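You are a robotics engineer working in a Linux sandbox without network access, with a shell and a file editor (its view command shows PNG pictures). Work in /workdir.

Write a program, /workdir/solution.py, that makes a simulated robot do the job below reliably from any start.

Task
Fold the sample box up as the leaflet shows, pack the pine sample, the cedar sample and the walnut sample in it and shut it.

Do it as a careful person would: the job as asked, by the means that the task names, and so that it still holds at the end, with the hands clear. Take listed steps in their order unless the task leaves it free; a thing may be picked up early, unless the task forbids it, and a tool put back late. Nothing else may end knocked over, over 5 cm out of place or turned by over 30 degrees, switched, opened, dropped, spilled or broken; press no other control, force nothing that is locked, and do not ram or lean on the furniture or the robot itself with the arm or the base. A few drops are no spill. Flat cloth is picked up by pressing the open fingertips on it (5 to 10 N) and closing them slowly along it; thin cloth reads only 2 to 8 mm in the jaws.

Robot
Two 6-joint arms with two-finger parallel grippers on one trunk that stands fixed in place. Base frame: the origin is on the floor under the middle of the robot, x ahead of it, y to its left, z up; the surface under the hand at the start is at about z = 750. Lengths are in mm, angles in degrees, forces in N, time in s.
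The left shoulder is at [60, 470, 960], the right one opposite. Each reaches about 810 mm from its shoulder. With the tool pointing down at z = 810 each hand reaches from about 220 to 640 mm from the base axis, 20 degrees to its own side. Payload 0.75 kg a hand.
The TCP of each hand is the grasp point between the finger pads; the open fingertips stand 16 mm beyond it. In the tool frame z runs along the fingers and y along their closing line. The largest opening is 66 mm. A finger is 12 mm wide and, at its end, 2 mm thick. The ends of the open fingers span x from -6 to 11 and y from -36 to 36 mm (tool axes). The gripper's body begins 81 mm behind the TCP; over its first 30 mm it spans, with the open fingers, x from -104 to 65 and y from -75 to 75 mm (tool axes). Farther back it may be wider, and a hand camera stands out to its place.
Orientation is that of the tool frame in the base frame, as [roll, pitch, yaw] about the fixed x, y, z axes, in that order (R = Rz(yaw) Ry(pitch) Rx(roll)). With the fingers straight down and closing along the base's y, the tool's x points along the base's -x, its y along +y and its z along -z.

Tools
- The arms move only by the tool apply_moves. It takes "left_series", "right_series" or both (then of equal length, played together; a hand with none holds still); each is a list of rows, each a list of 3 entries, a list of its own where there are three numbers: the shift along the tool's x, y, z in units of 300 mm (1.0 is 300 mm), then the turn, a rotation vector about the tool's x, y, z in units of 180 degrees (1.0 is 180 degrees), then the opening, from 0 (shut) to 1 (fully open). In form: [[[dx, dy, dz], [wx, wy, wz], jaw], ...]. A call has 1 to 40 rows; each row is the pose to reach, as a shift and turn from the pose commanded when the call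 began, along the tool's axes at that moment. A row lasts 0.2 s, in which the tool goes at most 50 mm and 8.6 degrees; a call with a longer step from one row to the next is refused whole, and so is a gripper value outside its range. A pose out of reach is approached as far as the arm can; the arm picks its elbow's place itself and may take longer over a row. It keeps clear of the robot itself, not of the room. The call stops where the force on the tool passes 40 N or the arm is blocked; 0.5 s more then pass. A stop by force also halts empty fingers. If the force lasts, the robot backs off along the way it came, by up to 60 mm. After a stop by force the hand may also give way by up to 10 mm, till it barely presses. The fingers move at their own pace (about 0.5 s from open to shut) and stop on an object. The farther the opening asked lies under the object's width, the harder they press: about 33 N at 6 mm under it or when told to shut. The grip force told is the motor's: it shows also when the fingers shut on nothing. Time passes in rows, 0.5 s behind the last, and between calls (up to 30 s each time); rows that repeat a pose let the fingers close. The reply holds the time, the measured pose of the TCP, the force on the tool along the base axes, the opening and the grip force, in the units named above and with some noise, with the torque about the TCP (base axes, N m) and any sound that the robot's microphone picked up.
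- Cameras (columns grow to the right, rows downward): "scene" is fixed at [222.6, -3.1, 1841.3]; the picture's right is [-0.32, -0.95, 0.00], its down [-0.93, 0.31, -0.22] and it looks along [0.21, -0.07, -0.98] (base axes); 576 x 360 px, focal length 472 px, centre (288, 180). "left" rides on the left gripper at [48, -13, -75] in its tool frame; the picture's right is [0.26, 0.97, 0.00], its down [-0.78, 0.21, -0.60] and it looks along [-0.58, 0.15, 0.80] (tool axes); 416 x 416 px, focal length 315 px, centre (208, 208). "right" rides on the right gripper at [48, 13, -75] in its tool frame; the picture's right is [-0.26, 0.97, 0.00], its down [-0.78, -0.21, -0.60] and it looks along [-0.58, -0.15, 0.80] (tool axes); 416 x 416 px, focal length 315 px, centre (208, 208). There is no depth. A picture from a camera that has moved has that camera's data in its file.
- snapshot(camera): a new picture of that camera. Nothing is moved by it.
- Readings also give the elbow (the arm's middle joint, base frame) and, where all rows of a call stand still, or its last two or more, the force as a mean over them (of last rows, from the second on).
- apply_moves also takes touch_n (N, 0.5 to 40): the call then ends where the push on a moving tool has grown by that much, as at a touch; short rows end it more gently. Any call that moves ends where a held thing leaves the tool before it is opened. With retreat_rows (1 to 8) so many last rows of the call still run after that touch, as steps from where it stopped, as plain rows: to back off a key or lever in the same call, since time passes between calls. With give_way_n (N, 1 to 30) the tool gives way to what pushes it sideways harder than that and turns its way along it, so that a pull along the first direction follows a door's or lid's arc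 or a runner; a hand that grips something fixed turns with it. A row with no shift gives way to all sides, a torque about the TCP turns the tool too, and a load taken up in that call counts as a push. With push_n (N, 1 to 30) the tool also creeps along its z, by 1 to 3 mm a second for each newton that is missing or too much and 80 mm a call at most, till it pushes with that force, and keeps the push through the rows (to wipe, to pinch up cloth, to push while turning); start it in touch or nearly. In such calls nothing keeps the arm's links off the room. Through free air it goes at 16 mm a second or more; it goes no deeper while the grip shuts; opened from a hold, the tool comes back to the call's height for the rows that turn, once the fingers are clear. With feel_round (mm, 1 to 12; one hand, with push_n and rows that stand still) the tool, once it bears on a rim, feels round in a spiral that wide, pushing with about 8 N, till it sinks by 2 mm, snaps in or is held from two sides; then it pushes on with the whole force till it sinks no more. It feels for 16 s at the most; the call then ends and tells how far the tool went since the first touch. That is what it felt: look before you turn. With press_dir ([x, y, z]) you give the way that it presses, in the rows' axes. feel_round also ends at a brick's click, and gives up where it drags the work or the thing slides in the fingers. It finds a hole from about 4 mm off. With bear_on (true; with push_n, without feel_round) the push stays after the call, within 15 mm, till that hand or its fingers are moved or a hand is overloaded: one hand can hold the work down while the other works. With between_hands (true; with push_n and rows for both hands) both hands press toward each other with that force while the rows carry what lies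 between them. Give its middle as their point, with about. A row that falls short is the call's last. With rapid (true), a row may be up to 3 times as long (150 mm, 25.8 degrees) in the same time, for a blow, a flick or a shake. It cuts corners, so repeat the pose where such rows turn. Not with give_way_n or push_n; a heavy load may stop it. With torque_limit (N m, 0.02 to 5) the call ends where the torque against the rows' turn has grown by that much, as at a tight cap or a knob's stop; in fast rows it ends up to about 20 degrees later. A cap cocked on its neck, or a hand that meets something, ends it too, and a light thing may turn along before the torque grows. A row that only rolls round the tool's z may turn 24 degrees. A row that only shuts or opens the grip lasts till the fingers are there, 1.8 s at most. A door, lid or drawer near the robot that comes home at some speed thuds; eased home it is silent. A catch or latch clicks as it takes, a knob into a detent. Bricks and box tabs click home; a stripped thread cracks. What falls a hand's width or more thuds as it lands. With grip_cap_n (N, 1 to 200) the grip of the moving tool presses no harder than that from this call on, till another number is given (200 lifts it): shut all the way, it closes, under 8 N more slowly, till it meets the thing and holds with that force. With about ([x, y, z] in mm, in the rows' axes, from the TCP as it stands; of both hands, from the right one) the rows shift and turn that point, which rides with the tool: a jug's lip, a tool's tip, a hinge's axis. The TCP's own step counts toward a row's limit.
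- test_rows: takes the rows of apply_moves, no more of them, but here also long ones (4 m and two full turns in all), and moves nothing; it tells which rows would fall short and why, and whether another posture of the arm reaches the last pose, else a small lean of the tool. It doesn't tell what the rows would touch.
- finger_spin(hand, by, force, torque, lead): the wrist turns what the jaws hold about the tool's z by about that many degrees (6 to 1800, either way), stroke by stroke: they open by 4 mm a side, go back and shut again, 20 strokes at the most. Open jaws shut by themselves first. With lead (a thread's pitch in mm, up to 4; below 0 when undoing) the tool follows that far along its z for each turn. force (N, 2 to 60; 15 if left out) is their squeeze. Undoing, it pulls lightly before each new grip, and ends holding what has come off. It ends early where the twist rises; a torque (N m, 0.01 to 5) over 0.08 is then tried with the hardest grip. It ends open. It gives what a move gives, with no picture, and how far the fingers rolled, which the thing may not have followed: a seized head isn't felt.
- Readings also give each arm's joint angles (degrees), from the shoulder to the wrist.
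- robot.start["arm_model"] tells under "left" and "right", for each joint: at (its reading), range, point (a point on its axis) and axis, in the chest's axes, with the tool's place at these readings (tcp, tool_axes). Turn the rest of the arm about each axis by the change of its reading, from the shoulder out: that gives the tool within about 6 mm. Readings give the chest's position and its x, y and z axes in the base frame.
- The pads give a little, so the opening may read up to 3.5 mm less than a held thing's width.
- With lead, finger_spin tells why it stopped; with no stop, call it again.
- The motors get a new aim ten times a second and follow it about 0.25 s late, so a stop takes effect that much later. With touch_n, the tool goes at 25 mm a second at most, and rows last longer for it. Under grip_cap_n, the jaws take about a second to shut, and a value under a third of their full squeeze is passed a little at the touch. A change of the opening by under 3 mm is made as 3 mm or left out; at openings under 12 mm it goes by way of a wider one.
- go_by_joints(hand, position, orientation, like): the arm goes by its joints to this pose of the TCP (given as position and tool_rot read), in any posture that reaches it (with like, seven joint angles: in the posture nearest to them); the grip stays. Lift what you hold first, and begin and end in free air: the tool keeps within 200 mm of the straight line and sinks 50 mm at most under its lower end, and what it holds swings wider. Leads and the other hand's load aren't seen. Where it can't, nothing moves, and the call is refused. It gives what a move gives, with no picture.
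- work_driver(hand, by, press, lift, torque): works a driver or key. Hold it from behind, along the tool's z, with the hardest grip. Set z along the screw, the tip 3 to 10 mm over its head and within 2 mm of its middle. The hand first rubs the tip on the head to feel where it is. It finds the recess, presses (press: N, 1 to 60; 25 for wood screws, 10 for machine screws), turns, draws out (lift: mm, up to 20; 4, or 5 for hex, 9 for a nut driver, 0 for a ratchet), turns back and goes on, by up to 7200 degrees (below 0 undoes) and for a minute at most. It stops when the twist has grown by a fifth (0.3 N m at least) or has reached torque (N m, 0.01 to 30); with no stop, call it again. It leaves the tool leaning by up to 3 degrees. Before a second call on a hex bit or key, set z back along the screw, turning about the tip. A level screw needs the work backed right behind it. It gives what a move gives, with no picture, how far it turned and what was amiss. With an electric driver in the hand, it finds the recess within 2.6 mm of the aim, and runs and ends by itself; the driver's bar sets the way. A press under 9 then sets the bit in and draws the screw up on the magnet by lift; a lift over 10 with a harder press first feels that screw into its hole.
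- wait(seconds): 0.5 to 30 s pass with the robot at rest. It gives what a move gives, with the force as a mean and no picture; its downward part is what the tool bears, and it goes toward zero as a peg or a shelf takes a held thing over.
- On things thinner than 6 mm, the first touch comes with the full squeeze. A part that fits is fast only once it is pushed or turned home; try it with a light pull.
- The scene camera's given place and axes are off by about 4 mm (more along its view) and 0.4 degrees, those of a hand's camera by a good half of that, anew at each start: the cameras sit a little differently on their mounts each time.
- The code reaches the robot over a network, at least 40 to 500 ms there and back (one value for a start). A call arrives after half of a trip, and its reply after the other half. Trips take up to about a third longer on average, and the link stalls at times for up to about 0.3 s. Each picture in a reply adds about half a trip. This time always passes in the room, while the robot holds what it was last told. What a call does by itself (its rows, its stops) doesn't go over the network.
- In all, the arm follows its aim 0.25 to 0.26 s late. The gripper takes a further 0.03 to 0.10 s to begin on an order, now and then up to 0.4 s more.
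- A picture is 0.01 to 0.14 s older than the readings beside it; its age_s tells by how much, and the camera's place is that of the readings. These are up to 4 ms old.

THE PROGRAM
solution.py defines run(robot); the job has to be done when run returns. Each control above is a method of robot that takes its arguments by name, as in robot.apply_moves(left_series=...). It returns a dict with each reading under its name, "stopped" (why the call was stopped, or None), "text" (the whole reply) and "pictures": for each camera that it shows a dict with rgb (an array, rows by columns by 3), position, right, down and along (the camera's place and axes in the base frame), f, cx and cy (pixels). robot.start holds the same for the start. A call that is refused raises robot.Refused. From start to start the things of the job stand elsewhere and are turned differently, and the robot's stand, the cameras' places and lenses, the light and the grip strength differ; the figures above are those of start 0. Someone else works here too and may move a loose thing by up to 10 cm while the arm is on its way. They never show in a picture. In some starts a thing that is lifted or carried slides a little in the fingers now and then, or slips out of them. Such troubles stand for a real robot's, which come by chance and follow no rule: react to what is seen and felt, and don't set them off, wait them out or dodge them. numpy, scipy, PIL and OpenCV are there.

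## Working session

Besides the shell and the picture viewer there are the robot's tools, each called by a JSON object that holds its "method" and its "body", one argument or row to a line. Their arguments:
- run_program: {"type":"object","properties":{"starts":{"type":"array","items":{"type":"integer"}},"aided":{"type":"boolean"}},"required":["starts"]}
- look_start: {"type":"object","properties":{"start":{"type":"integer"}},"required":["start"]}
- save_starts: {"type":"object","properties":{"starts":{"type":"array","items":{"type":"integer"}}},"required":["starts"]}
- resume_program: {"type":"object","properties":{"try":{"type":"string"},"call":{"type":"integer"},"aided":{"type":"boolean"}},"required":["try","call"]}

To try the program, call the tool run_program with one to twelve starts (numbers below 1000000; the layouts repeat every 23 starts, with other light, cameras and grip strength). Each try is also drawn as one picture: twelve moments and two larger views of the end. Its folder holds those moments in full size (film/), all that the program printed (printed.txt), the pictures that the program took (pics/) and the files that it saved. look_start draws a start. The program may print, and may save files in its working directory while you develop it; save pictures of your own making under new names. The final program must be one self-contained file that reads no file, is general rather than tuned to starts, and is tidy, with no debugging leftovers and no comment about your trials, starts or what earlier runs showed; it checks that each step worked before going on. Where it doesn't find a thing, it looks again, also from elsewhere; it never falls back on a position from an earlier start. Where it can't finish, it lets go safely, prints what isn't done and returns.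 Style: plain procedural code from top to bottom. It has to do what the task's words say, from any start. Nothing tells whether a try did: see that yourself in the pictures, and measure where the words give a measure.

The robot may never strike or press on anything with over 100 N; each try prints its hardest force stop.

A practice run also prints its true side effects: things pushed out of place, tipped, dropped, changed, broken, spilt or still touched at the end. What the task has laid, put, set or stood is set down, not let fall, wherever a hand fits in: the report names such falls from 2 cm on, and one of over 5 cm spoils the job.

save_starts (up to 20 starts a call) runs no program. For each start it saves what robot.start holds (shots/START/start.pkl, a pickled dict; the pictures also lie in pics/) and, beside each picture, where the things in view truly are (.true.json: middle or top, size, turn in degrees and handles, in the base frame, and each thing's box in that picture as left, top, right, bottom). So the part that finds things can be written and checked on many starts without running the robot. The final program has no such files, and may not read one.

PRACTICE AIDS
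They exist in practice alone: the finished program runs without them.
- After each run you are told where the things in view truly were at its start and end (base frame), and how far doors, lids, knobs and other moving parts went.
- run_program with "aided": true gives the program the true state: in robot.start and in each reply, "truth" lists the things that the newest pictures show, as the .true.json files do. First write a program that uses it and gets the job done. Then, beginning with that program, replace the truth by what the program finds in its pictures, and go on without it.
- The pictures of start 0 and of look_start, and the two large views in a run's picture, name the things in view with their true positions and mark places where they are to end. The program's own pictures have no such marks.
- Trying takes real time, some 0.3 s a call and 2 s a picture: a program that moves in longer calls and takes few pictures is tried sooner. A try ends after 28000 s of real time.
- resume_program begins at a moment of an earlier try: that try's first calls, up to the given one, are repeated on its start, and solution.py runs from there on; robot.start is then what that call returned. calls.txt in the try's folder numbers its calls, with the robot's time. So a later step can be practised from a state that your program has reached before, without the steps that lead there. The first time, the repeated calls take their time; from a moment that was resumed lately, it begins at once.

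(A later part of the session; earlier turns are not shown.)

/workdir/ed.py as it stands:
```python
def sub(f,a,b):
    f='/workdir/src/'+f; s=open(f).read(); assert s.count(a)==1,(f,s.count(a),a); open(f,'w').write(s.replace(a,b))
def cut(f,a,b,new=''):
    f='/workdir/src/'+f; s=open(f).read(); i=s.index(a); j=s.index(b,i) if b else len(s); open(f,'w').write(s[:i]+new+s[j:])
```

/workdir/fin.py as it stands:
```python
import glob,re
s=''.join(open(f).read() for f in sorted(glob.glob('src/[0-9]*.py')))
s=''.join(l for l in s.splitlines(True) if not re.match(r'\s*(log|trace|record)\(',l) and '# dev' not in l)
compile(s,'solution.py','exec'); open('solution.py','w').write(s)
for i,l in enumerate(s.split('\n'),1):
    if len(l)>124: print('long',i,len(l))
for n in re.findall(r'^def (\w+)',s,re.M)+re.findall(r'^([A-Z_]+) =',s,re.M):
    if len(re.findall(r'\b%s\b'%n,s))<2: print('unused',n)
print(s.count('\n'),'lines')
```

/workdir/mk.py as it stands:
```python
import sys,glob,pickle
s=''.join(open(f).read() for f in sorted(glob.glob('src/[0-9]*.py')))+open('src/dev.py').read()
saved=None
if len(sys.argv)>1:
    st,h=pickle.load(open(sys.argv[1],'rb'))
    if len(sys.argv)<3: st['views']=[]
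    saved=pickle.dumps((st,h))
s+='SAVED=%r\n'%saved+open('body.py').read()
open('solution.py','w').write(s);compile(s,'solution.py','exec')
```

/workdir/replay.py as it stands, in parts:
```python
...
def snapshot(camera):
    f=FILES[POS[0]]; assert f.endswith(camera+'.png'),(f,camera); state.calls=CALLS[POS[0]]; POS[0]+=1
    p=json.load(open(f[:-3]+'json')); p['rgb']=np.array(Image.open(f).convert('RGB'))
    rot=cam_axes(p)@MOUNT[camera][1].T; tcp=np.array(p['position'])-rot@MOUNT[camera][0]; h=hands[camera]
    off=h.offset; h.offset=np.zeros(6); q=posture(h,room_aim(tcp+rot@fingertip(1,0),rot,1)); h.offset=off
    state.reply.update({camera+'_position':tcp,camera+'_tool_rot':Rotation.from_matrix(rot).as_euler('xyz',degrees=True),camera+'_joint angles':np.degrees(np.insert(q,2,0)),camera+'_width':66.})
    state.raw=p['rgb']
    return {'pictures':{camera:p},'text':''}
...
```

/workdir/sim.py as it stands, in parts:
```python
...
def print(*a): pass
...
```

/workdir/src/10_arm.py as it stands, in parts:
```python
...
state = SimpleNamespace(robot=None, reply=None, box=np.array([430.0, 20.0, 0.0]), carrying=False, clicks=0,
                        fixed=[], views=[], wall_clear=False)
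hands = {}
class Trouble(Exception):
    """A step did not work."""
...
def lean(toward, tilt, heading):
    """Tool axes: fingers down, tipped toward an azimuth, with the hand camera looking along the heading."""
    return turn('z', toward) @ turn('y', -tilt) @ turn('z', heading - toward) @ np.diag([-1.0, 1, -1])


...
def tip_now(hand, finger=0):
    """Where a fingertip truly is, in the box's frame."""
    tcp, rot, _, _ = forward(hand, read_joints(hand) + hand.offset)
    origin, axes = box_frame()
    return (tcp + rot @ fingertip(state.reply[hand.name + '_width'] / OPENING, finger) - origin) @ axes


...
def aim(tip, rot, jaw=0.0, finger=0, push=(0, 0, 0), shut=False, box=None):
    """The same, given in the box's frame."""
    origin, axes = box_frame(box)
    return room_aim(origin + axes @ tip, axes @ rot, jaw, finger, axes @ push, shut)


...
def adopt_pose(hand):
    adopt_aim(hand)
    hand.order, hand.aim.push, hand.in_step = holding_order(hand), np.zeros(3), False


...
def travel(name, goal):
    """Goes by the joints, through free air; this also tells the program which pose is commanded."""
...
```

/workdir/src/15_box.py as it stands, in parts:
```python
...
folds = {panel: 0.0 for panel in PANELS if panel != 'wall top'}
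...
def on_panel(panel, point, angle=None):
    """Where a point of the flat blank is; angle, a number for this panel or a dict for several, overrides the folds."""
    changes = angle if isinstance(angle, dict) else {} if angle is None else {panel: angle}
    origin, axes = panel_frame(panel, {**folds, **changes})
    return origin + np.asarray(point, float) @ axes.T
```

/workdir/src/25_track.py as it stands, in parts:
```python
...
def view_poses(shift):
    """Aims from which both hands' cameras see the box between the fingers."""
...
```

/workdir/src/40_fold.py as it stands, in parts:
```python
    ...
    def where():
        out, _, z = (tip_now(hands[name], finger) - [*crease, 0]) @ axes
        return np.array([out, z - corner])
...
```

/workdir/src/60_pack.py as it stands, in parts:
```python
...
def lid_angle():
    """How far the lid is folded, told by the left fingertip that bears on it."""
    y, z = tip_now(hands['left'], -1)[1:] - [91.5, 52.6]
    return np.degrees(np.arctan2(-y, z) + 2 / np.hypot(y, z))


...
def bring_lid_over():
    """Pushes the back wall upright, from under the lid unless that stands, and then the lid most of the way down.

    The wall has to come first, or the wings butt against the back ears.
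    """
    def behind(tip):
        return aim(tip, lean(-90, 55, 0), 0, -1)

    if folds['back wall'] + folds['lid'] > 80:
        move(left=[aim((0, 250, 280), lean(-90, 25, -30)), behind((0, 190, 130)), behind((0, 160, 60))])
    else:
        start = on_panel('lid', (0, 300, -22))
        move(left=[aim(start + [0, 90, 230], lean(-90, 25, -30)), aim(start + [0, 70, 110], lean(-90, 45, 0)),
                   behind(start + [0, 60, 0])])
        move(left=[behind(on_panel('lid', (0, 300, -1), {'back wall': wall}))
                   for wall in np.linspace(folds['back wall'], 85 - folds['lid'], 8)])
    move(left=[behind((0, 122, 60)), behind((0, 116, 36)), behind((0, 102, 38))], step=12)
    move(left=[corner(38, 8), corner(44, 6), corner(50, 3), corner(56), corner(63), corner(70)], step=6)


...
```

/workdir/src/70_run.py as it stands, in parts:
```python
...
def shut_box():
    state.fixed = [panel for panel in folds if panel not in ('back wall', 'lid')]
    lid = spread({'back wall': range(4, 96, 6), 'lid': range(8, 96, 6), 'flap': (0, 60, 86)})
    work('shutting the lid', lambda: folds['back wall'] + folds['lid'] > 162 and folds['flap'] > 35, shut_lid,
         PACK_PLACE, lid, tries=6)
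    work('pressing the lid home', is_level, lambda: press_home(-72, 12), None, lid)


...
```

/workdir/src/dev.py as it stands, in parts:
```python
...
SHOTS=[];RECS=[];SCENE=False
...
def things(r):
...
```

```bash
cd /workdir && grep -n "wing\|ear" src/25_track.py src/20_see.py | head -20; cat runs/115_start520/log.txt | grep -n "bring_lid\|spy" | head -30
```

```text
src/25_track.py:16:    ear = [(88.7, 88), (135.5, 88), (135.5, 127), (125.6, 146.8), (88.7, 146.8)]
src/25_track.py:17:    for name, corners in (('side', [(86.5, -88), (137.3, -88), (137.3, 88), (86.5, 88)]), ('back ear', ear),
src/25_track.py:18:                          ('front ear', [(x, -y) for x, y in ear[::-1]]),
src/25_track.py:19:                          ('wing', [(81.6, 149), (100, 159), (110, 173), (125.2, 195), (125.2, 292), (81.6, 309.5)])):
src/25_track.py:20:        shapes['far ' + name], shapes['near ' + name] = corners, [(-x, y) for x, y in corners[::-1]]
src/25_track.py:56:    """How strong and how clear an edge of each direction is at each pixel, and where the own fingers hide the view."""
src/25_track.py:58:    strengths, clear = [], []
src/25_track.py:66:        clear.append(strength ** 2 / (strength ** 2 + 0.022 ** 2) * (strength / (peak + 1e-6)) ** 2)
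src/25_track.py:67:    view.strength, view.edge = np.float32(strengths), np.float32(clear)
src/25_track.py:68:    view.near_edge = np.array([cv2.GaussianBlur(cv2.dilate(m, np.ones((3, 3))), (0, 0), 0.7) for m in view.edge])
src/25_track.py:76:    table = np.percentile(view.red[view.clear > 0], 15)
src/25_track.py:137:        length, met = length + weight.sum(), met + weight @ read_maps(view.near_edge, edges.direction[index], pixels)
src/25_track.py:281:    """Brings the box's place and folds up to date. Where it is not as expected, searches widely and looks again."""
src/25_track.py:286:        move(**view_poses(shift), step=40, swing=8)
src/20_see.py:47:        red=np.log(smooth[..., 0] / smooth[..., 2]), clear=(light > np.percentile(light, 75) - 0.75).astype(float))
src/20_see.py:74:    clear = (sample(ndimage.minimum_filter(view.clear, 5), pixels) > 0.99).astype(np.float32)
src/20_see.py:76:    mean = cv2.blur(red * clear, (13, 13)) / (cv2.blur(clear, (13, 13)) + 1e-3)
src/20_see.py:77:    contrast = np.clip((red - mean) / 0.06, -1, 1) * clear
src/20_see.py:80:        inside = np.zeros(clear.shape, np.uint8)
src/20_see.py:100:        clear = sample(view.clear, pixels)
3:#406 812s spy | r [1 -96 24] e[0.7 -2. -2. ] F[-6 -6 4] 9 w53.3/0
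4:#407 816s spy | l [0 357 49] e[-0.1 1.3 -0.3] F[-4 -2 3] 6 w0.0/23
5:#408 820s spy | l [1 129 204] e[1. 1.8 -1.6] F[-7 4 0] 8 w0.0/24
6:#409 824s spy | l [2 126 58] e[1.6 3.7 -1.9] F[-7 5 5] 10 w0.0/24
7:#411 825s spy | l [7 121 42] e[7. 5.1 5.8] F[-7 8 13] 17 w0.0/23
8:#413 827s spy | l [13 114 43] e[13.1 12.4 5.4] F[-8 15 14] 22 w0.0/23
9:#415 830s spy | l [9 73 92] e[9.1 10.7 -1.5] F[-1 8 -4] 9 w65.3/0
10:#417 832s spy | l [15 68 89] e[14.9 16.4 -0.4] F[1 9 -4] 10 w65.1/0
11:#419 834s spy | l [6 42 77] e[5.9 4.4 1.6] F[-6 8 3] 10 w65.7/0
12:#421 836s spy | r [-2 -131 103] e[-2.2 -1. -2. ] F[0 0 -6] 6 w53.3/0
13:#422 838s spy | l [4 33 63] e[4. 2. 1.8] F[-5 7 4] 10 w65.7/0
14:#423 841s spy | l [1 30 58] e[0.7 0.3 0.3] F[-7 8 1] 11 w65.7/0 | r [0 -74 59] e[0.3 -0.8 1.5] F[-2 -2 17] 17 w53.3/0
15:#425 851s spy | l [0 37 58] e[-0.4 0.4 -1.7] F[7 -7 -4] 11 w65.7/0 | r* [-1 -74 56] e[-0.7 -1. -1.8] F[-1 -1 13] 13 w53.3/0
16:#426 852s spy | l [0 69 139] e[0.5 0.3 -0.3] F[1 0 -6] 6 w65.7/0 | r* [-1 -74 56] e[-0.7 -0.9 -1.8] F[0 0 13] 13 w53.3/0
17:#427 854s spy | r [-1 -75 145] e[-0. -1.2 -0.8] F[1 0 -6] 6 w53.3/0
18:#428 857s spy | l [-50 300 372] e[0.3 0.2 1.6] F[1 -1 -4] 4 w65.7/0 | r [5 -201 270] e[0.1 -0.7 0.1] F[-9 -7 -6] 13 w66.0/0
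20:#431 867s spy | r [2 -88 71] e[1.6 0.3 1.1] F[-6 -10 1] 12 w32.0/0
21:#432 868s spy | r [1 -89 21] e[0.5 -1.5 1.2] F[-7 -11 2] 13 w32.0/0
22:#433 869s spy | r [-1 -88 20] e[-0.6 0.1 -0. ] F[-6 -11 3] 13 w32.0/0
23:#434 870s spy | r [0 -87 20] e[0.4 1.5 -0. ] F[-5 -7 12] 15 w8.4/33
24:#435 874s spy | l [0 59 264] e[-0.4 -0.6 0.3] F[-8 9 -4] 13 w47.8/0 | r* [0 -86 20] e[0.4 1.6 -0. ] F[-3 -5 12] 13 w8.4/32
25:#436 876s spy | l [-1 71 219] e[-0.9 -0.4 -1.7] F[8 -8 3] 12 w47.8/0 | r* [0 -86 20] e[0.4 1.6 -0. ] F[-3 -5 13] 14 w8.4/33
26:#437 877s spy | l [-1 71 223] e[-1. -0.4 2. ] F[-13 14 -5] 20 w1.8/33 | r* [0 -86 20] e[0.4 1.6 -0. ] F[-3 -4 14] 14 w8.4/33
27:#438 881s spy | l [-1 304 62] e[-0.6 1.1 -0.3] F[1 0 4] 4 w1.8/33 | r* [0 -86 20] e[0.5 1.8 -0. ] F[-1 -4 13] 13 w8.4/33
28:#440 890s spy | l [-1 210 194] e[-1. -0.6 -2.8] F[-6 7 -2] 10 w1.8/33 | r* [0 -86 20] e[0.5 2. -0.1] F[-1 -3 13] 13 w8.4/33
29:#441 891s spy | l [0 210 195] e[-0.1 -0.7 -2. ] F[1 0 -1] 1 w46.0/0 | r* [0 -86 20] e[0.5 2. -0.1] F[-2 -3 12] 12 w8.4/33
30:#442 892s spy | l [-1 176 256] e[-0.6 0.8 -0.9] F[-8 8 -3] 12 w46.0/0 | r* [0 -86 20] e[0.5 2. -0.1] F[-1 -2 13] 13 w8.4/33
31:#443 894s spy | r [0 -87 20] e[0.1 1.4 -0. ] F[7 10 -2] 12 w8.4/33
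32:#444 895s spy | r [-1 -89 18] e[-1.4 -1.3 -1.5] F[5 8 -2] 10 w33.4/0
33:#445 896s spy | r [-2 -88 68] e[-1.9 0.4 -2.1] F[7 11 -3] 14 w33.4/0
```

```bash
cd /workdir && cat > tmp/clr.py <<'E'
import numpy as np
W=np.array([(81.6,149),(100,159),(110,173),(125.2,195),(125.2,292)])
P=np.vstack([np.linspace(a,b,40) for a,b in zip(W,W[1:])])
d,a=P[:,0]-81.6,P[:,1]-142.6
print('     ',*['%4d'%l for l in range(20,91,10)])
for w in range(35,91,5):
    row=[]
    for l in range(20,91,10):
        t=np.radians(w+l); h=np.array([91.5+51.1*np.cos(np.radians(w)),1.5+51.1*np.sin(np.radians(w))])
        p=h+a[:,None]*[np.cos(t),np.sin(t)]+d[:,None]*[-np.sin(t),np.cos(t)]
        c=np.array([89.5,50.5])
        # signed distance of the outline to the ear (y=85..89.5, z<50.5)
        dy=np.maximum(np.maximum(p[:,0]-89.5,85-p[:,0]),0); dz=p[:,1]-50.5
        dist=np.where(dz>0,np.hypot(dy,dz),np.where(dy>0,dy,dz))
        row.append(dist.min())
    print('%4d '%w,*['%4.0f'%r for r in row])
E
python3 tmp/clr.py
```

```text
        20   30   40   50   60   70   80   90
  35    38   34   29   22   15    7   -1  -10
  40    34   30   25   19   12    5   -3  -11
  45    30   26   21   15    9    2   -5  -12
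  50    26   22   17   12    6    0   -6  -13
  55    22   18   14    9    4   -2   -7  -13
  60    19   15   11    6    2   -3   -8  -13
  65    16   13    9    4    0   -4   -8  -13
  70    14   11    8    4   -0   -4   -9  -13
  75    12   10    7    4    0   -3   -7  -12
  80    10    9    7    4    1   -1   -5   -9
  85     9    8    6    4    2    1   -1   -4
  90     8    8    6    5    4    3    2    1
```

```bash
cd /workdir && python3 - <<'E'
from ed import *
sub('60_pack.py','''    def behind(tip):
        return aim(tip, lean(-90, 55, 0), 0, -1)
''','''    def behind(tip, jaw=0):
        return aim(tip, lean(-90, 55, 0), jaw, -1)
''')
sub('60_pack.py',"behind((0, 190, 130)), behind((0, 160, 60))])","behind((0, 190, 130))])")
sub('60_pack.py',"[behind((0, 122, 60)), behind((0, 116, 36)), behind((0, 102, 38))], step=12","[behind((0, 124, 68), 0.58), behind((0, 102, 70), 0.58), behind((0, 82, 71), 0.58)], step=12")
E
python3 mk.py runs/107_start520/state_403.pkl
```

```text
(no output)
```

{"method": "resume_program", "body": {
  "try": "107_start520",
  "call": 403,
  "aided": true
}}

```text
start 520: the program ran to its end; ended at 979 s after 83 calls; force stops 0; side effects: none; picture: runs/116_start520/film.png
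truly, at the start (base frame, mm): sample box middle [453.0, 42.0, 751.0], turned 19.0 degrees; pine sample middle [371.0, -297.0, 763.0], turned -70.0 degrees; sample box inside top [452.0, 44.0, 753.0], turned 19.0 degrees; cedar sample middle [467.0, -294.0, 763.0], turned -62.0 degrees; walnut sample middle [588.0, -279.0, 763.0], turned -114.0 degrees; sample box left side middle [346.0, 6.0, 751.0], turned to 0.0 degrees (shut 90.0, open 0.0); sample box left back ear middle [309.0, 117.0, 751.0], turned to 0.0 degrees (shut 90.0, open 0.0); sample box left front ear middle [384.0, -105.0, 751.0], turned to -0.0 degrees (shut 90.0, open 0.0); sample box back wall middle [415.0, 153.0, 751.0], turned to -0.0 degrees (shut 90.0, open 0.0); sample box left lid wing middle [281.0, 230.0, 751.0], turned to 0.0 degrees (shut 90.0, open 0.0); sample box front wall middle [490.0, -69.0, 751.0], turned to -0.0 degrees (shut 90.0, open 0.0); sample box wall top middle [499.0, -96.0, 751.0], turned to -0.0 degrees (shut 90.0, open 0.0); sample box inner wall middle [509.0, -123.0, 751.0], turned to 0.0 degrees (shut 90.0, open 0.0); sample box lid middle [379.0, 259.0, 751.0], turned to 0.0 degrees (shut 90.0, open 0.0); sample box right side middle [559.0, 78.0, 751.0], turned to 0.0 degrees (shut 90.0, open 0.0); sample box right back ear middle [521.0, 189.0, 751.0], turned to 0.0 degrees (shut 90.0, open 0.0)
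truly, at the end (base frame, mm): sample box wall top middle [398.0, -44.0, 803.0], turned to 88.2 degrees (shut 90.0, open 0.0); sample box front wall middle [398.0, -47.0, 777.0], turned to 89.4 degrees (shut 90.0, open 0.0); sample box lid flap middle [398.0, -35.0, 780.0], turned to 86.5 degrees (shut 90.0, open 0.0); sample box inner wall middle [398.0, -40.0, 778.0], turned to 91.1 degrees (shut 90.0, open 0.0); sample box lid middle [399.0, 52.0, 802.0], turned to 93.0 degrees (shut 90.0, open 0.0); sample box right lid wing middle [481.0, 49.0, 782.0], turned to 88.0 degrees (shut 90.0, open 0.0); sample box left lid wing middle [316.0, 49.0, 782.0], turned to 88.0 degrees (shut 90.0, open 0.0); sample box right side middle [485.0, 45.0, 777.0], turned to 90.0 degrees (shut 90.0, open 0.0); sample box left side middle [312.0, 45.0, 777.0], turned to 90.0 degrees (shut 90.0, open 0.0); sample box back wall middle [399.0, 138.0, 777.0], turned to 87.5 degrees (shut 90.0, open 0.0)
truly, parts that move: sample box left side turns from 90 (shut) to 0 (open) degrees: 0 at the start, 0 to 90 on the way, 90 at the end; sample box left back ear turns from 90 (shut) to 0 (open) degrees: 0 at the start, 0 to 97.4 on the way, 89.5 at the end; sample box left front ear turns from 90 (shut) to 0 (open) degrees: -0 at the start, -0 to -0 on the way, -0 at the end; sample box back wall turns from 90 (shut) to 0 (open) degrees: -0 at the start, -0 to 90.7 on the way, 87.5 at the end; sample box left lid wing turns from 90 (shut) to 0 (open) degrees: 0 at the start, 0 to 88.4 on the way, 88 at the end; sample box front wall turns from 90 (shut) to 0 (open) degrees: -0 at the start, -0 to 90.5 on the way, 89.4 at the end; sample box wall top turns from 90 (shut) to 0 (open) degrees: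 -0 at the start, -0 to 88.3 on the way, 88.2 at the end; sample box inner wall turns from 90 (shut) to 0 (open) degrees: 0 at the start, 0 to 92 on the way, 91.1 at the end
    [  1. 127.  67.] F7 [58.6, 24.9]
    [  3. 106.  69.] F8 [76.3, 24.5]
    [ 4. 87. 69.] F9 [90.6, 28.1]
    [ 7. 72. 92.] F8 [90.7, 35.4]
    [ 6. 58. 88.] F7 [90.7, 42.5]
    [ 6. 41. 77.] F9 [90.7, 64.5]
430 stl 0.79 396,47,-0  fs=90 ns=90 ffe=90 nfe=90 fbe=96(89) nbe=93(89) fw=90 iw=90 bw=48 l=59 fw=89 nw=88
433 [395.7  40.1  -0.5] [48, 58, 0] [50.1, 55.9, -3.2, 88.0, 88.4]
455 [396.5  41.4  -0.4] [13, 31, 60] [np.float64(9.8), 33.2, 55.8, 88.0, 88.3]
    [  1. 126.  67.] F8 [45.6, 58.4]
    [  4. 107.  70.] F11 [61.0, 60.8]
    [ 6. 87. 71.] F9 [77.2, 56.9]
    [ 3. 65. 93.] F7 [77.6, 57.3]
    [ 3. 55. 90.] F5 [83.0, 58.8]
    [ 3. 39. 76.] F9 [89.5, 68.6]
486 [399.3  47.2   0. ] [82, 93, 60] [87.5, 93.0, 86.5, 88.0, 88.0]
```

```bash
cd /workdir && python3 - <<'E'
from ed import *
sub('60_pack.py',"[behind((0, 124, 68), 0.58), behind((0, 102, 70), 0.58), behind((0, 82, 71), 0.58)], step=12","[behind((0, 124, 68), 0.58), behind(on_panel('lid', (0, 162, -1), {'back wall': 87}), 0.58)], step=12")
E
cat > body.py <<'E'
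def job():
    state.verbose=False
    for n in hands: adopt_pose(hands[n]); travel(n,view_poses(0)[n])
    M=move; L=look; real=tuck_flap
    def show():
        T=things(state.robot.snapshot(camera='scene')); g=lambda k:T.get(k,{}).get('now')
        if not g('lid flap') or not g('back wall'): T.update(things(state.robot.snapshot(camera='right')))
        a={'back wall':g('back wall') or -1,'lid':g('lid') or -1,'flap':g('lid flap') or -1}
        print('   l',tip_now(hands['left'],-1).round(),'F%.0f'%np.linalg.norm(state.reply['left_force']),'est %.0f true %.0f %.0f %.0f'%(lid_angle(),*a.values()),'tip',on_panel('flap',(0,358.5,0),a)[1:].round(),'r',tip_now(hands['right']).round(),T.get('front wall',{}).get('centre'))
    def spy(**k):
        who=sys._getframe(1).f_code.co_name
        if who=='tuck_flap':
            M(**k); show()
            if 'left' in k and first: first.clear(); raise Trouble('test')
            return
        if who!='bring_lid_over' or 'step' not in k or not first: return M(**k)
        path=k.pop('left'); a=0
        for i in ((0,1) if k['step']==12 else (0,5)):
            M(left=path[a:i+1],**k); a=i+1; show()
    first=[1]
    def lk(*g):
        L(*g); T={}
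        for c,p,r,t in LAST: T.update(things({'truth':t or []}))
        print(state.calls,state.box,[round(folds[k]) for k in('back wall','lid','flap')],[T.get(k,{}).get('now') for k in('back wall','lid','lid flap','left lid wing','right lid wing')])
    R=record
    def rec(*a): LAST[:]=SHOTS; R(*a)
    LAST=[]
    print(state.box,[round(folds[k]) for k in('back wall','lid','flap')])
    globals().update(look=lk,record=rec,move=spy)
    shut_box()
E
python3 mk.py runs/107_start520/state_403.pkl
```

```text
(no output)
```

{"method": "resume_program", "body": {
  "try": "107_start520",
  "call": 403,
  "aided": true
}}

```text
start 520: the program ran to its end; ended at 914 s after 59 calls; force stops 0; side effects: none; picture: runs/117_start520/film.png
truly, at the start (base frame, mm): sample box middle [453.0, 42.0, 751.0], turned 19.0 degrees; pine sample middle [371.0, -297.0, 763.0], turned -70.0 degrees; sample box inside top [452.0, 44.0, 753.0], turned 19.0 degrees; cedar sample middle [467.0, -294.0, 763.0], turned -62.0 degrees; walnut sample middle [588.0, -279.0, 763.0], turned -114.0 degrees; sample box left side middle [346.0, 6.0, 751.0], turned to 0.0 degrees (shut 90.0, open 0.0); sample box left back ear middle [309.0, 117.0, 751.0], turned to 0.0 degrees (shut 90.0, open 0.0); sample box left front ear middle [384.0, -105.0, 751.0], turned to -0.0 degrees (shut 90.0, open 0.0); sample box back wall middle [415.0, 153.0, 751.0], turned to -0.0 degrees (shut 90.0, open 0.0); sample box left lid wing middle [281.0, 230.0, 751.0], turned to 0.0 degrees (shut 90.0, open 0.0); sample box front wall middle [490.0, -69.0, 751.0], turned to -0.0 degrees (shut 90.0, open 0.0); sample box wall top middle [499.0, -96.0, 751.0], turned to -0.0 degrees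 (shut 90.0, open 0.0); sample box inner wall middle [509.0, -123.0, 751.0], turned to 0.0 degrees (shut 90.0, open 0.0); sample box lid middle [379.0, 259.0, 751.0], turned to 0.0 degrees (shut 90.0, open 0.0); sample box right side middle [559.0, 78.0, 751.0], turned to 0.0 degrees (shut 90.0, open 0.0); sample box right back ear middle [521.0, 189.0, 751.0], turned to 0.0 degrees (shut 90.0, open 0.0)
truly, at the end (base frame, mm): sample box wall top middle [397.0, -41.0, 803.0], turned to 88.5 degrees (shut 90.0, open 0.0); sample box front wall middle [397.0, -45.0, 777.0], turned to 89.5 degrees (shut 90.0, open 0.0); sample box inner wall middle [397.0, -38.0, 778.0], turned to 91.1 degrees (shut 90.0, open 0.0); sample box lid flap middle [397.0, -33.0, 779.0], turned to 86.1 degrees (shut 90.0, open 0.0); sample box lid middle [396.0, 54.0, 801.0], turned to 93.2 degrees (shut 90.0, open 0.0); sample box right lid wing middle [479.0, 52.0, 781.0], turned to 88.8 degrees (shut 90.0, open 0.0); sample box left lid wing middle [314.0, 50.0, 781.0], turned to 88.2 degrees (shut 90.0, open 0.0); sample box right side middle [483.0, 48.0, 777.0], turned to 90.0 degrees (shut 90.0, open 0.0); sample box left side middle [310.0, 46.0, 777.0], turned to 90.0 degrees (shut 90.0, open 0.0); sample box back wall middle [396.0, 140.0, 777.0], turned to 87.6 degrees (shut 90.0, open 0.0)
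truly, parts that move: sample box left side turns from 90 (shut) to 0 (open) degrees: 0 at the start, 0 to 90 on the way, 90 at the end; sample box left back ear turns from 90 (shut) to 0 (open) degrees: 0 at the start, 0 to 94.3 on the way, 89.5 at the end; sample box left front ear turns from 90 (shut) to 0 (open) degrees: -0 at the start, -0 to -0 on the way, -0 at the end; sample box back wall turns from 90 (shut) to 0 (open) degrees: -0 at the start, -0 to 90.6 on the way, 87.6 at the end; sample box left lid wing turns from 90 (shut) to 0 (open) degrees: 0 at the start, 0 to 88.4 on the way, 88.2 at the end; sample box front wall turns from 90 (shut) to 0 (open) degrees: -0 at the start, -0 to 89.8 on the way, 89.5 at the end; sample box wall top turns from 90 (shut) to 0 (open) degrees: -0 at the start, -0 to 88.5 on the way, 88.5 at the end; sample box inner wall turns from 90 (shut) to 0 (open) degrees: 0 at the start, 0 to 91.2 on the way, 91.1 at the end
[395.9  43.3  -0.1] [6, 18, 54]
   l [  1. 127.  66.] F8 est -66 true 59 25 -1 tip [145. 259.] r [  2. -95.  24.] [395.0, -44.0, 777.0]
   l [ 3. 95. 71.] F9 est -5 true 85 25 -1 tip [ 26. 257.] r [  2. -95.  24.] [395.0, -44.0, 777.0]
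   l [ 4. 68. 93.] F8 est 33 true 91 35 -1 tip [-34. 229.] r [  2. -95.  24.] [395.0, -44.0, 777.0]
   l [ 5. 40. 77.] F8 est 67 true 91 66 58 tip [-104.   97.] r [  3. -95.  24.] [396.0, -44.0, 777.0]
   l [ 5. 40. 76.] F8 est 67 true 91 67 58 tip [-105.   96.] r [  -1. -102.  113.] [395.0, -44.0, 777.0]
   l [ 5. 40. 76.] F9 est 68 true 89 68 109 tip [-73.  76.] r [  2. -73.  90.] [395.0, -45.0, 777.0]
   l [ 5. 39. 72.] F12 est 71 true 89 73 116 tip [-68.  65.] r [ -2. -72.  75.] [395.0, -45.0, 777.0]
shutting the lid: test
436 [396.2  44.6   0.3] [47, 44, 60] [np.float64(48.0), 40.3, 66.7, 88.4, 89.0]
   l [ 4. 40. 75.] F9 est 68 true 91 68 66 tip [-102.   86.] r [  -0. -101.  111.] [396.0, -42.0, 777.0]
   l [ 4. 40. 75.] F10 est 69 true 90 69 111 tip [-72.  72.] r [  2. -73.  89.] [396.0, -43.0, 777.0]
   l [ 4. 38. 72.] F12 est 72 true 90 72 118 tip [-68.  64.] r [ -5. -71.  70.] [396.0, -43.0, 777.0]
   l [ 4. 37. 67.] F13 est 77 true 91 76 119 tip [-68.  52.] r [ -5. -73.  62.] [396.0, -43.0, 777.0]
   l [ 5. 35. 63.] F14 est 81 true 91 80 118 tip [-68.  39.] r [ -4. -77.  57.] [398.0, -43.0, 777.0]
   l [ 5. 33. 62.] F7 est 83 true 90 81 96 tip [-84.  35.] r [  -5. -111.   87.] [397.0, -45.0, 777.0]
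462 [397.4  48.5   0.6] [83, 92, 60] [87.6, 93.2, 86.1, 88.2, 88.8]
```

```bash
cd /workdir && cp -r src bak/src117 && python3 fin.py && cp solution.py bak/solution117.py && awk 'length>120{print FILENAME": "FNR": "length}' solution.py; grep -n "log(\|record(\|trace(\|# dev\|open(\|pickle\|truth" solution.py; cat src/20_see.py src/30_cal.py src/55_find.py | grep -v "^\s*\(log\|record\|trace\)(" 
```

```text
unused run
1710 lines
400:    light = np.log(smooth.sum(2))
407:        red=np.log(smooth[..., 0] / smooth[..., 2]), clear=(light > np.percentile(light, 75) - 0.75).astype(float))
1309:    top, padded = [np.log(cv2.remap(np.float32(view.rgb), np.float32(pixels), None, cv2.INTER_LINEAR, None, border) + 1)

# ---------------------------------------------------------------- pictures of the flat blank

def mirrored(lines):
    return lines + [((-b[0], b[1]), (-a[0], a[1])) for a, b in lines]


def along_lines(lines):
    """Points along lines on the blank's upper face, with the normal to the right of each line."""
    points, normals = [], []
    for a, b in np.array(lines, float):
        length = np.linalg.norm(b - a)
        way = (b - a) / length
        for distance in np.linspace(2, length - 2, max(2, int(length / 3))):
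            points.append([*(a + way * distance), 3.0])
            normals.append([way[1], -way[0], 0.0])
    return np.array(points), np.array(normals)


HALF_OUTLINE = [(0, -198), (81, -198), (83, -149), (88, -147), (126, -147), (135.5, -127), (137.3, -89), (137.3, 89),
                (135.5, 127), (126, 147), (84, 147), (100, 159), (125.2, 195), (125.2, 292), (83, 309), (77, 317),
                (66, 358.5), (0, 358.5)]
OUTLINE = np.array(HALF_OUTLINE + [(-x, y) for x, y in HALF_OUTLINE[::-1]])
RIMS = along_lines(mirrored([
    ((0, -198), (29, -198)), ((33, -201), (64, -201)), ((80.8, -198), (82.8, -150)), ((91, -147), (125, -147)),
    ((125.7, -146.4), (136, -126.3)), ((135.5, -126), (135.5, -91)), ((137.3, -88), (137.3, 88)),
    ((135.5, 91), (135.5, 126)), ((136, 126.3), (125.7, 146.4)), ((125, 146.8), (100, 146.8)),
    ((125.1, 195), (125.1, 292)), ((125.5, 292), (83, 309)), ((76.9, 316.7), (65.9, 358.7)),
    ((66, 358.5), (0, 358.5))]))
CREASES = along_lines([((-80, y), (80, y)) for y in (91.6, 142.7, 315.7)] + [((-25, -91.8), (25, -91.8))] + mirrored([
    ((86.4, -85), (86.4, 85)), ((81.8, 150), (81.8, 305)), ((92, 88), (132, 88)), ((92, -87.5), (132, -87.5)),
    ((33, -84.7), (64, -84.7)), ((88.5, -140), (88.5, -95)), ((88.3, 95), (88.3, 140))]))


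def take_view(name):
    """A hand camera's picture, as lightness and redness, with what is needed to tell where it was taken from."""
    hand = hands[name]
    picture = call('snapshot', camera=name)['pictures'][name]
    smooth = ndimage.gaussian_filter(picture['rgb'].astype(float), (0.8, 0.8, 0)) + 4
    light = np.log(smooth.sum(2))
    u, _, v = np.linalg.svd(np.array([picture['right'], picture['down'], picture['along']]).T)
    tcp, rot = read_pose(hand)
    return SimpleNamespace(
        hand=hand, q=read_joints(hand), width=state.reply[name + '_width'],
        place=(np.array(picture['position']) - tcp) @ rot, axes=rot.T @ u @ v,
        f=picture['f'], centre=np.array([picture['cx'], picture['cy']]) - 0.5, rgb=smooth, light=light,
        red=np.log(smooth[..., 0] / smooth[..., 2]), clear=(light > np.percentile(light, 75) - 0.75).astype(float))


def camera_of(view, box=None, offset=None, mount=None):
    """The camera's place and axes in the box's frame."""
    offset = view.hand.offset if offset is None else offset
    mount = view.hand.mount if mount is None else mount
    tcp, rot, _, _ = forward(view.hand, view.q + offset)
    origin, axes = box_frame(box)
    return (tcp + rot @ (view.place + mount[:3]) - origin) @ axes, axes.T @ rot @ spin(mount[3:]) @ view.axes


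def project(view, camera, points):
    local = (points - camera[0]) @ camera[1]
    return local[..., :2] / np.maximum(local[..., 2:], 1) * view.f + view.centre


def sample(image, pixels):
    return ndimage.map_coordinates(image, [pixels[..., 1], pixels[..., 0]], order=1)


def match_outline(view, camera, span, turns):
    """The shift and turn of the blank, from where it is thought to lie, at which its rim fits the picture best."""
    cell, n = 2.0, int(span / 2)
    xs, ys = np.arange(-230 - span, 230 + span, cell), np.arange(-250 - span, 410 + span, cell)
    grid = np.stack([*np.meshgrid(xs, ys), np.full((len(ys), len(xs)), 2.0)], -1)
    pixels = project(view, camera, grid)
    clear = (sample(ndimage.minimum_filter(view.clear, 5), pixels) > 0.99).astype(np.float32)
    red = sample(view.red, pixels).astype(np.float32)
    mean = cv2.blur(red * clear, (13, 13)) / (cv2.blur(clear, (13, 13)) + 1e-3)
    contrast = np.clip((red - mean) / 0.06, -1, 1) * clear
    best = (-np.inf, None)
    for yaw in turns:
        inside = np.zeros(clear.shape, np.uint8)
        corners = (OUTLINE @ turn('z', yaw)[:2, :2].T - [xs[0], ys[0]]) / cell
        cv2.fillPoly(inside, [np.int32(corners * 16)], 1, shift=4)
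        inside = inside.astype(np.float32)
        score = cv2.matchTemplate(contrast, (inside - cv2.blur(inside, (13, 13)))[n:-n, n:-n], cv2.TM_CCORR)
        row, column = np.unravel_index(score.argmax(), score.shape)
        if score.max() > best[0]:
            best = score.max(), np.array([(column - n) * cell, (row - n) * cell, yaw])
    return best[1]


def find_lines(view, camera, reach):
    """Points of the flat blank's rim and creases, the pixels where they are seen, and the lines' normals there."""
    found = []
    across = np.arange(-reach - 4, reach + 4.01, 0.25)
    for (points, normals), is_rim in ((RIMS, True), (CREASES, False)):
        points = points.copy()
        if is_rim:
            points[((camera[0] - points) * normals).sum(1) > 0, 2] = 0
        pixels = project(view, camera, points[:, None] + normals[:, None] * across[None, :, None])
        clear = sample(view.clear, pixels)
        profile = ndimage.uniform_filter1d(sample(view.red if is_rim else view.light, pixels), 3, axis=0)
        if is_rim:
            mean = ndimage.uniform_filter1d(profile, 13, axis=1)
            strength = (mean[:, 10:-22] - mean[:, 22:-10]) / 0.08
        else:
            mean = ndimage.uniform_filter1d(profile, 7, axis=1)
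            strength = (np.minimum(profile[:, :-32], profile[:, 32:]) - mean[:, 16:-16]) / 0.02
        peak = strength.argmax(1)
        good = (clear.mean(1) > 0.85) & (clear[:, 0] > 0.9) & (clear[:, -1] > 0.9)
        good &= (strength.max(1) > 1) & (peak > 0) & (peak < strength.shape[1] - 1)
        way = project(view, camera, points + np.cross(normals, [0, 0, 1])) - project(view, camera, points)
        way = way[:, ::-1] * [-1, 1] / (np.linalg.norm(way, axis=1)[:, None] + 1e-9)
        found.append((points[good], pixels[np.arange(len(peak)), peak + 16][good], way[good]))
    return [np.concatenate(part) for part in zip(*found)]


def line_misses(view, camera, lines):
    return ((project(view, camera, lines[0]) - lines[1]) * lines[2]).sum(1)


def share_matched(view, camera, lines):
    """The share of the blank's rim and creases, as far as they are in view, that meets the lines seen."""
    pixels = project(view, camera, np.r_[RIMS[0], CREASES[0]])
    shown = np.sum(sample(ndimage.minimum_filter(view.clear, 7), pixels) > 0.9)
    return np.sum(np.abs(line_misses(view, camera, lines)) < 1) / max(shown, 200)


def fit_camera(view, camera):
    """Draws a camera pose that is nearly right to the flat blank's lines."""
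    for reach in (10, 7, 5, 4, 3):
        lines = find_lines(view, camera, reach)

        def misses(change):
            moved = camera[0] + change[:3], spin(change[3:]) @ camera[1]
            return np.r_[line_misses(view, moved, lines), change[:3] * 0.05, change[3:] * 10]
        change = least_squares(misses, np.zeros(6), loss='cauchy', f_scale=reach / 4, x_scale=[3] * 3 + [0.01] * 3).x
        camera = camera[0] + change[:3], spin(change[3:]) @ camera[1]
    return camera


def lock_on_blank(view, span, turns):
    """The camera pose, free of the arm's readings, from which the flat blank looks as it does in the view, or None.

    The hand may lean by some degrees more or less than it reads, so one lean after another is tried.
    """
    place, axes = camera_of(view)
    best, found = 0.6, None
    for tilt in sorted(itertools.product(range(-9, 10, 3), repeat=2), key=np.linalg.norm)[:37]:
        leant = spin(np.radians([*tilt, 0])) @ axes
        x, y, yaw = match_outline(view, (place, leant), span, turns)
        camera = fit_camera(view, ((place - [x, y, 0]) @ turn('z', yaw), turn('z', -yaw) @ leant))
        lines = find_lines(view, camera, 2.5)
        view.tries = tilt  # dev
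        share = share_matched(view, camera, lines)
        if share > best:
            best, found, view.lines = share, camera, lines
        if share > 0.76:
            break
    return found


def solve_arms(views):
    """Fits the joints' zero errors, the cameras' seats and the blank's place to the lines seen."""
    spread = np.r_[np.radians([0.5, 0.5, 0.5, 3, 1.5, 4]), 1.5, 1.5, 3.5, np.radians([0.25] * 3)]
    start = state.box.copy()

    def parts(x, name):
        values = x[3:15] * spread if name == 'left' else x[15:27] * spread
        return values[:6], values[6:]

    def misses(x):
        return np.concatenate([line_misses(v, camera_of(v, start + x[:3], *parts(x, v.hand.name)), v.lines)
                               for v in views] + [x[3:] * 3, x[:3] * 0.01])
    x = least_squares(misses, np.zeros(27), loss='soft_l1', f_scale=3).x
    x = least_squares(misses, x, loss='cauchy', f_scale=2).x
    state.box = start + x[:3]
    for name, hand in hands.items():
        hand.offset, hand.mount = parts(x, name)


def view_aim(name, target, distance, rot):
    """The aim at which a hand's camera looks from a distance at a point of the table."""
    sign = hands[name].sign
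    camera = np.array([*target, TABLE]) - rot @ [-0.58, 0.15 * sign, 0.8] * distance
    return room_aim(camera + rot @ (fingertip(1, 0) - [48, -13 * sign, -75]), rot, 1.0)


# ---------------------------------------------------------------- finding and placing the blank

def aside(name):
    sign = hands[name].sign
    return room_aim([330, 400 * sign, 960], lean(0, 0, -20 * sign), 1.0)


def place_from(view, camera):
    """Sets the box's place so that the view, which was matched from the given camera pose, agrees with the arm."""
    seen = camera_of(view)
    yaw = np.degrees(rotvec(seen[1] @ camera[1].T)[2])
    shift = box_frame()[1] @ (seen[0] - turn('z', yaw) @ camera[0])
    start = state.box + [shift[0], shift[1], yaw]
    state.box = least_squares(lambda box: line_misses(view, camera_of(view, box), view.lines), start,
                              loss='cauchy', f_scale=2).x


def find_blank():
    """Finds the flat blank anywhere before the robot, from another viewpoint if need be."""
    for name, target, heading in (('left', (440, 60), -80), ('left', (440, 140), -10), ('right', (440, -20), 10),
                                  ('right', (440, 40), 80)):
        move(**{name: view_aim(name, target, 420, lean(heading, 0, heading))}, step=40, swing=8)
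        view = take_view(name)
        camera = lock_on_blank(view, 170, range(-60, 61, 3))
        if camera:
            place_from(view, camera)
            return
        move(**{name: aside(name)}, step=40, swing=8)
    raise Trouble('the flat box was not found')


def calibrate():
    """Looks at the flat blank with each hand from several postures, and so learns the arms' errors.

    Tells whether the pictures agree with one another; the last one shows that the blank has stayed in its place.
    """
    postures = (330, -50, 5, -90), (280, 20, 35, -140), (280, 130, 12, -50), (300, -50, 5, 0), (280, -110, 35, 40)
    views = []
    for name, spot, count in (('left', 140, 5), ('right', -60, 5), ('left', 140, 1)):
        sign = hands[name].sign
        origin, axes = box_frame()
        target = np.clip((origin + axes[:, 1] * spot)[:2], [390, -200], [460, 200])
        for distance, toward, tilt, heading in postures[:count]:
            rot = lean(toward * sign, tilt, heading * sign)
            move(**{name: view_aim(name, target, distance, rot)}, step=40, swing=8)
            view = take_view(name)
            if lock_on_blank(view, 60, range(-12, 13, 2)):
                views.append(view)
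        move(**{name: aside(name)}, step=40, swing=8)
    if len(views) < 9:
        return False
    solve_arms(views)
    for view in views:
        view.lines = find_lines(view, camera_of(view), 2.5)
    solve_arms(views)
    return all(share_matched(view, camera_of(view), view.lines) > 0.52 for view in views)


def slide_box(new):
    """Presses on the lid and the floor with both hands and draws the box toward a new place."""
    floor = -60 if folds['far side'] < 20 else -30

    def spots(left, right, force=0, box=None):
        return dict(left=aim((0, 200, left), lean(-70, 0, -70), 1, push=(0, 0, -force), box=box),
                    right=aim((0, floor, right), lean(70, 25, 70), 1, push=(0, 0, -force), box=box))

    beyond = state.box + (new - state.box) / 0.8
    move(**spots(100, 100))
    move(**spots(40, 40))
    move(**spots(-2, 0, 3), step=10)
    left, right = [tip_now(hand)[2] for hand in hands.values()]
    move(**spots(left, right, 5, beyond), step=6, swing=2)
    move(**spots(100, 100, 0, beyond), step=15)
    state.box = np.array(new, float)


def place_box(place):
    """Brings the box to a place where both hands reach the parts that are folded next."""
    for slack in [(10, 12, 4)] + [(6, 6, 2.5)] * 4 + [(10, 12, 4)] * 4:
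        miss = place - state.box
        if np.all(np.abs(miss) < slack):
            return
        if state.fixed:
            shift_box(place)
        else:
            slide_box(state.box + miss * min(1, 60 / np.linalg.norm(miss * [1, 1, 3])))
        look()
    raise Trouble('the box could not be slid into place')


TRAY_PLACE = np.array([416.0, 86, 0])
WING_PLACES = {1: np.array([407.0, 60, 10]), -1: np.array([410.0, 35, -14])}
PACK_PLACE = np.array([396.0, 40, 0])
SLOTS = {'pine': 38, 'cedar': -38, 'walnut': 0}


# ---------------------------------------------------------------- pictures of the samples

def samples_in(view, height, frame=None):
    """The rows of three holes that a view shows at this height; a row that a label begins is a sample's top.

    The height is taken from the table, or from the plane of a frame that is given in the box's frame.
    """
    xs, ys = (np.arange(-120, 120.0),) * 2 if frame else (np.arange(200, 740.0), np.arange(-520, 220.0))
    grid = np.stack([*np.meshgrid(xs, ys), np.full((len(ys), len(xs)), height)], -1)
    if frame:
        pixels = project(view, camera_of(view), frame[0] + grid @ frame[1].T)
    else:
        pixels = project(view, camera_of(view, (0, 0, 0)), grid)
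    top, padded = [np.log(cv2.remap(np.float32(view.rgb), np.float32(pixels), None, cv2.INTER_LINEAR, None, border) + 1)
                   for border in (cv2.BORDER_CONSTANT, cv2.BORDER_REPLICATE)]
    light = cv2.GaussianBlur(padded.mean(2), (0, 0), 1.5)
    ring = np.uint8(np.abs(np.hypot(*np.meshgrid(*[np.arange(-9, 10)] * 2)) - 8.5) < 0.5)
    depth = cv2.erode(light, ring) - light
    centred = cv2.GaussianBlur(np.maximum(depth, 0), (0, 0), 2)
    holes = np.argwhere((centred == cv2.dilate(centred, np.ones((9, 9)))) & (depth > 0.1))[:, ::-1].astype(float)
    found = []
    for first in holes:
        for last in holes[np.abs(np.linalg.norm(holes - first, axis=1) - 39) < 8]:
            if np.linalg.norm(holes - (first + last) / 2, axis=1).min() > 2.2:
                continue
            along = (last - first) / 38

            def colours(lengthwise, across):
                spots = np.array([first + along * (u + 3) + along[::-1] * [-v, v] for u in lengthwise for v in across])
                return np.array([sample(top[..., k], spots) for k in range(3)]).T

            grain = colours(range(-6, 40, 3), (-13, -10, 10, 13))
            wood = np.median(grain, axis=0)
            label = np.median(colours(range(-42, -19, 3), range(-10, 11, 5)), axis=0) - wood
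            border = np.median(colours(range(-46, -19, 3), (-16.5, 16.5)), axis=0) - wood
            hole = np.sum(1 - np.exp(colours(range(10, 23), range(-6, 7))[:, 0] - wood[0]))
            even = np.percentile(np.abs(grain - wood).max(1), 80) < 0.35
            white = label[0] > -0.4 and label[2] - label[0] > max(0.15, 2 * abs(border[2] - border[0]) - 0.1)
            cedar = label[1] - 2 * label[0] + hole / 130 > 0.3      # redder and lighter than walnut, with wider holes
            found.append(SimpleNamespace(
                place=first + 3 * along + [xs[0], ys[0]], yaw=np.degrees(np.arctan2(along[1], along[0])), perch=None,
                scale=np.linalg.norm(along), feat=(label, wood, hole, border, grain, [0]),  # dev
                wood='pine' if label[1] - label[0] < 0.18 else 'cedar' if cedar else 'walnut', labelled=even and white))
    return found


def samples_on_wall(view):
    """The samples that lean or rest on the front wall; perch is their middle in the box's frame."""
    found = []
    for pitch, edge, lowest, highest in ((-40, -83, 0, 48), (40, -93, -48, 0), (0, -88, -8, 8)):
        origin, axes = np.array([0, edge, 53.0]), turn('x', pitch)
        for piece in samples_in(view, 26, (origin, axes)):
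            if lowest < piece.place[1] < highest and abs(piece.place[0]) < 75:
                piece.perch = origin + axes @ [*piece.place, 13]
                found.append(piece)
    return found


def find_sample(wood):
    """Looks for a sample in the last views of the box, and then from one viewpoint after another."""
    x, y, _ = state.box
    spots = [((490, -270), 20), ((380, -270), 20), ((x, y - 20), 80), ((500, -160), 40), ((520, -380), 0),
             ((350, -380), 0), ((330, -150), 60), ((600, -260), 0), ((x, y - 130), 0)]
    seen = [piece for view in state.views for piece in samples_on_wall(view) if not state.wall_clear]
    seen += [piece for view in state.views[::-1] for piece in samples_in(view, 27.5)]
    while True:
        for piece in seen:
            if piece.labelled and piece.wood == wood:
                return piece
        if not spots:
            raise Trouble('the %s sample was not found' % wood)
        target, heading = spots.pop(0)
        move(right=view_aim('right', target, 380, lean(0, 0, heading)), step=40, swing=8)
        seen = samples_in(take_view('right'), 27.5)


def in_box_frame(piece):
    """A sample's middle in the box's frame, and how far its corners reach from there along x and y."""
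    origin, axes = box_frame()
    along, across = np.abs(ray(piece.yaw - state.box[2]))
    return (piece.place - origin[:2]) @ axes[:2, :2], 50 * along + 19 * across


def see_close(piece, height):
    """The sample that lies or hangs about where the given one should, under the right hand's camera."""
    for seen in samples_in(take_view('right'), height):
        if np.linalg.norm(seen.place - piece.place) < 40 and np.cos(np.radians(seen.yaw - piece.yaw)) > 0.8:
            return seen
    raise Trouble('the %s sample is not where it should be' % piece.wood)
```

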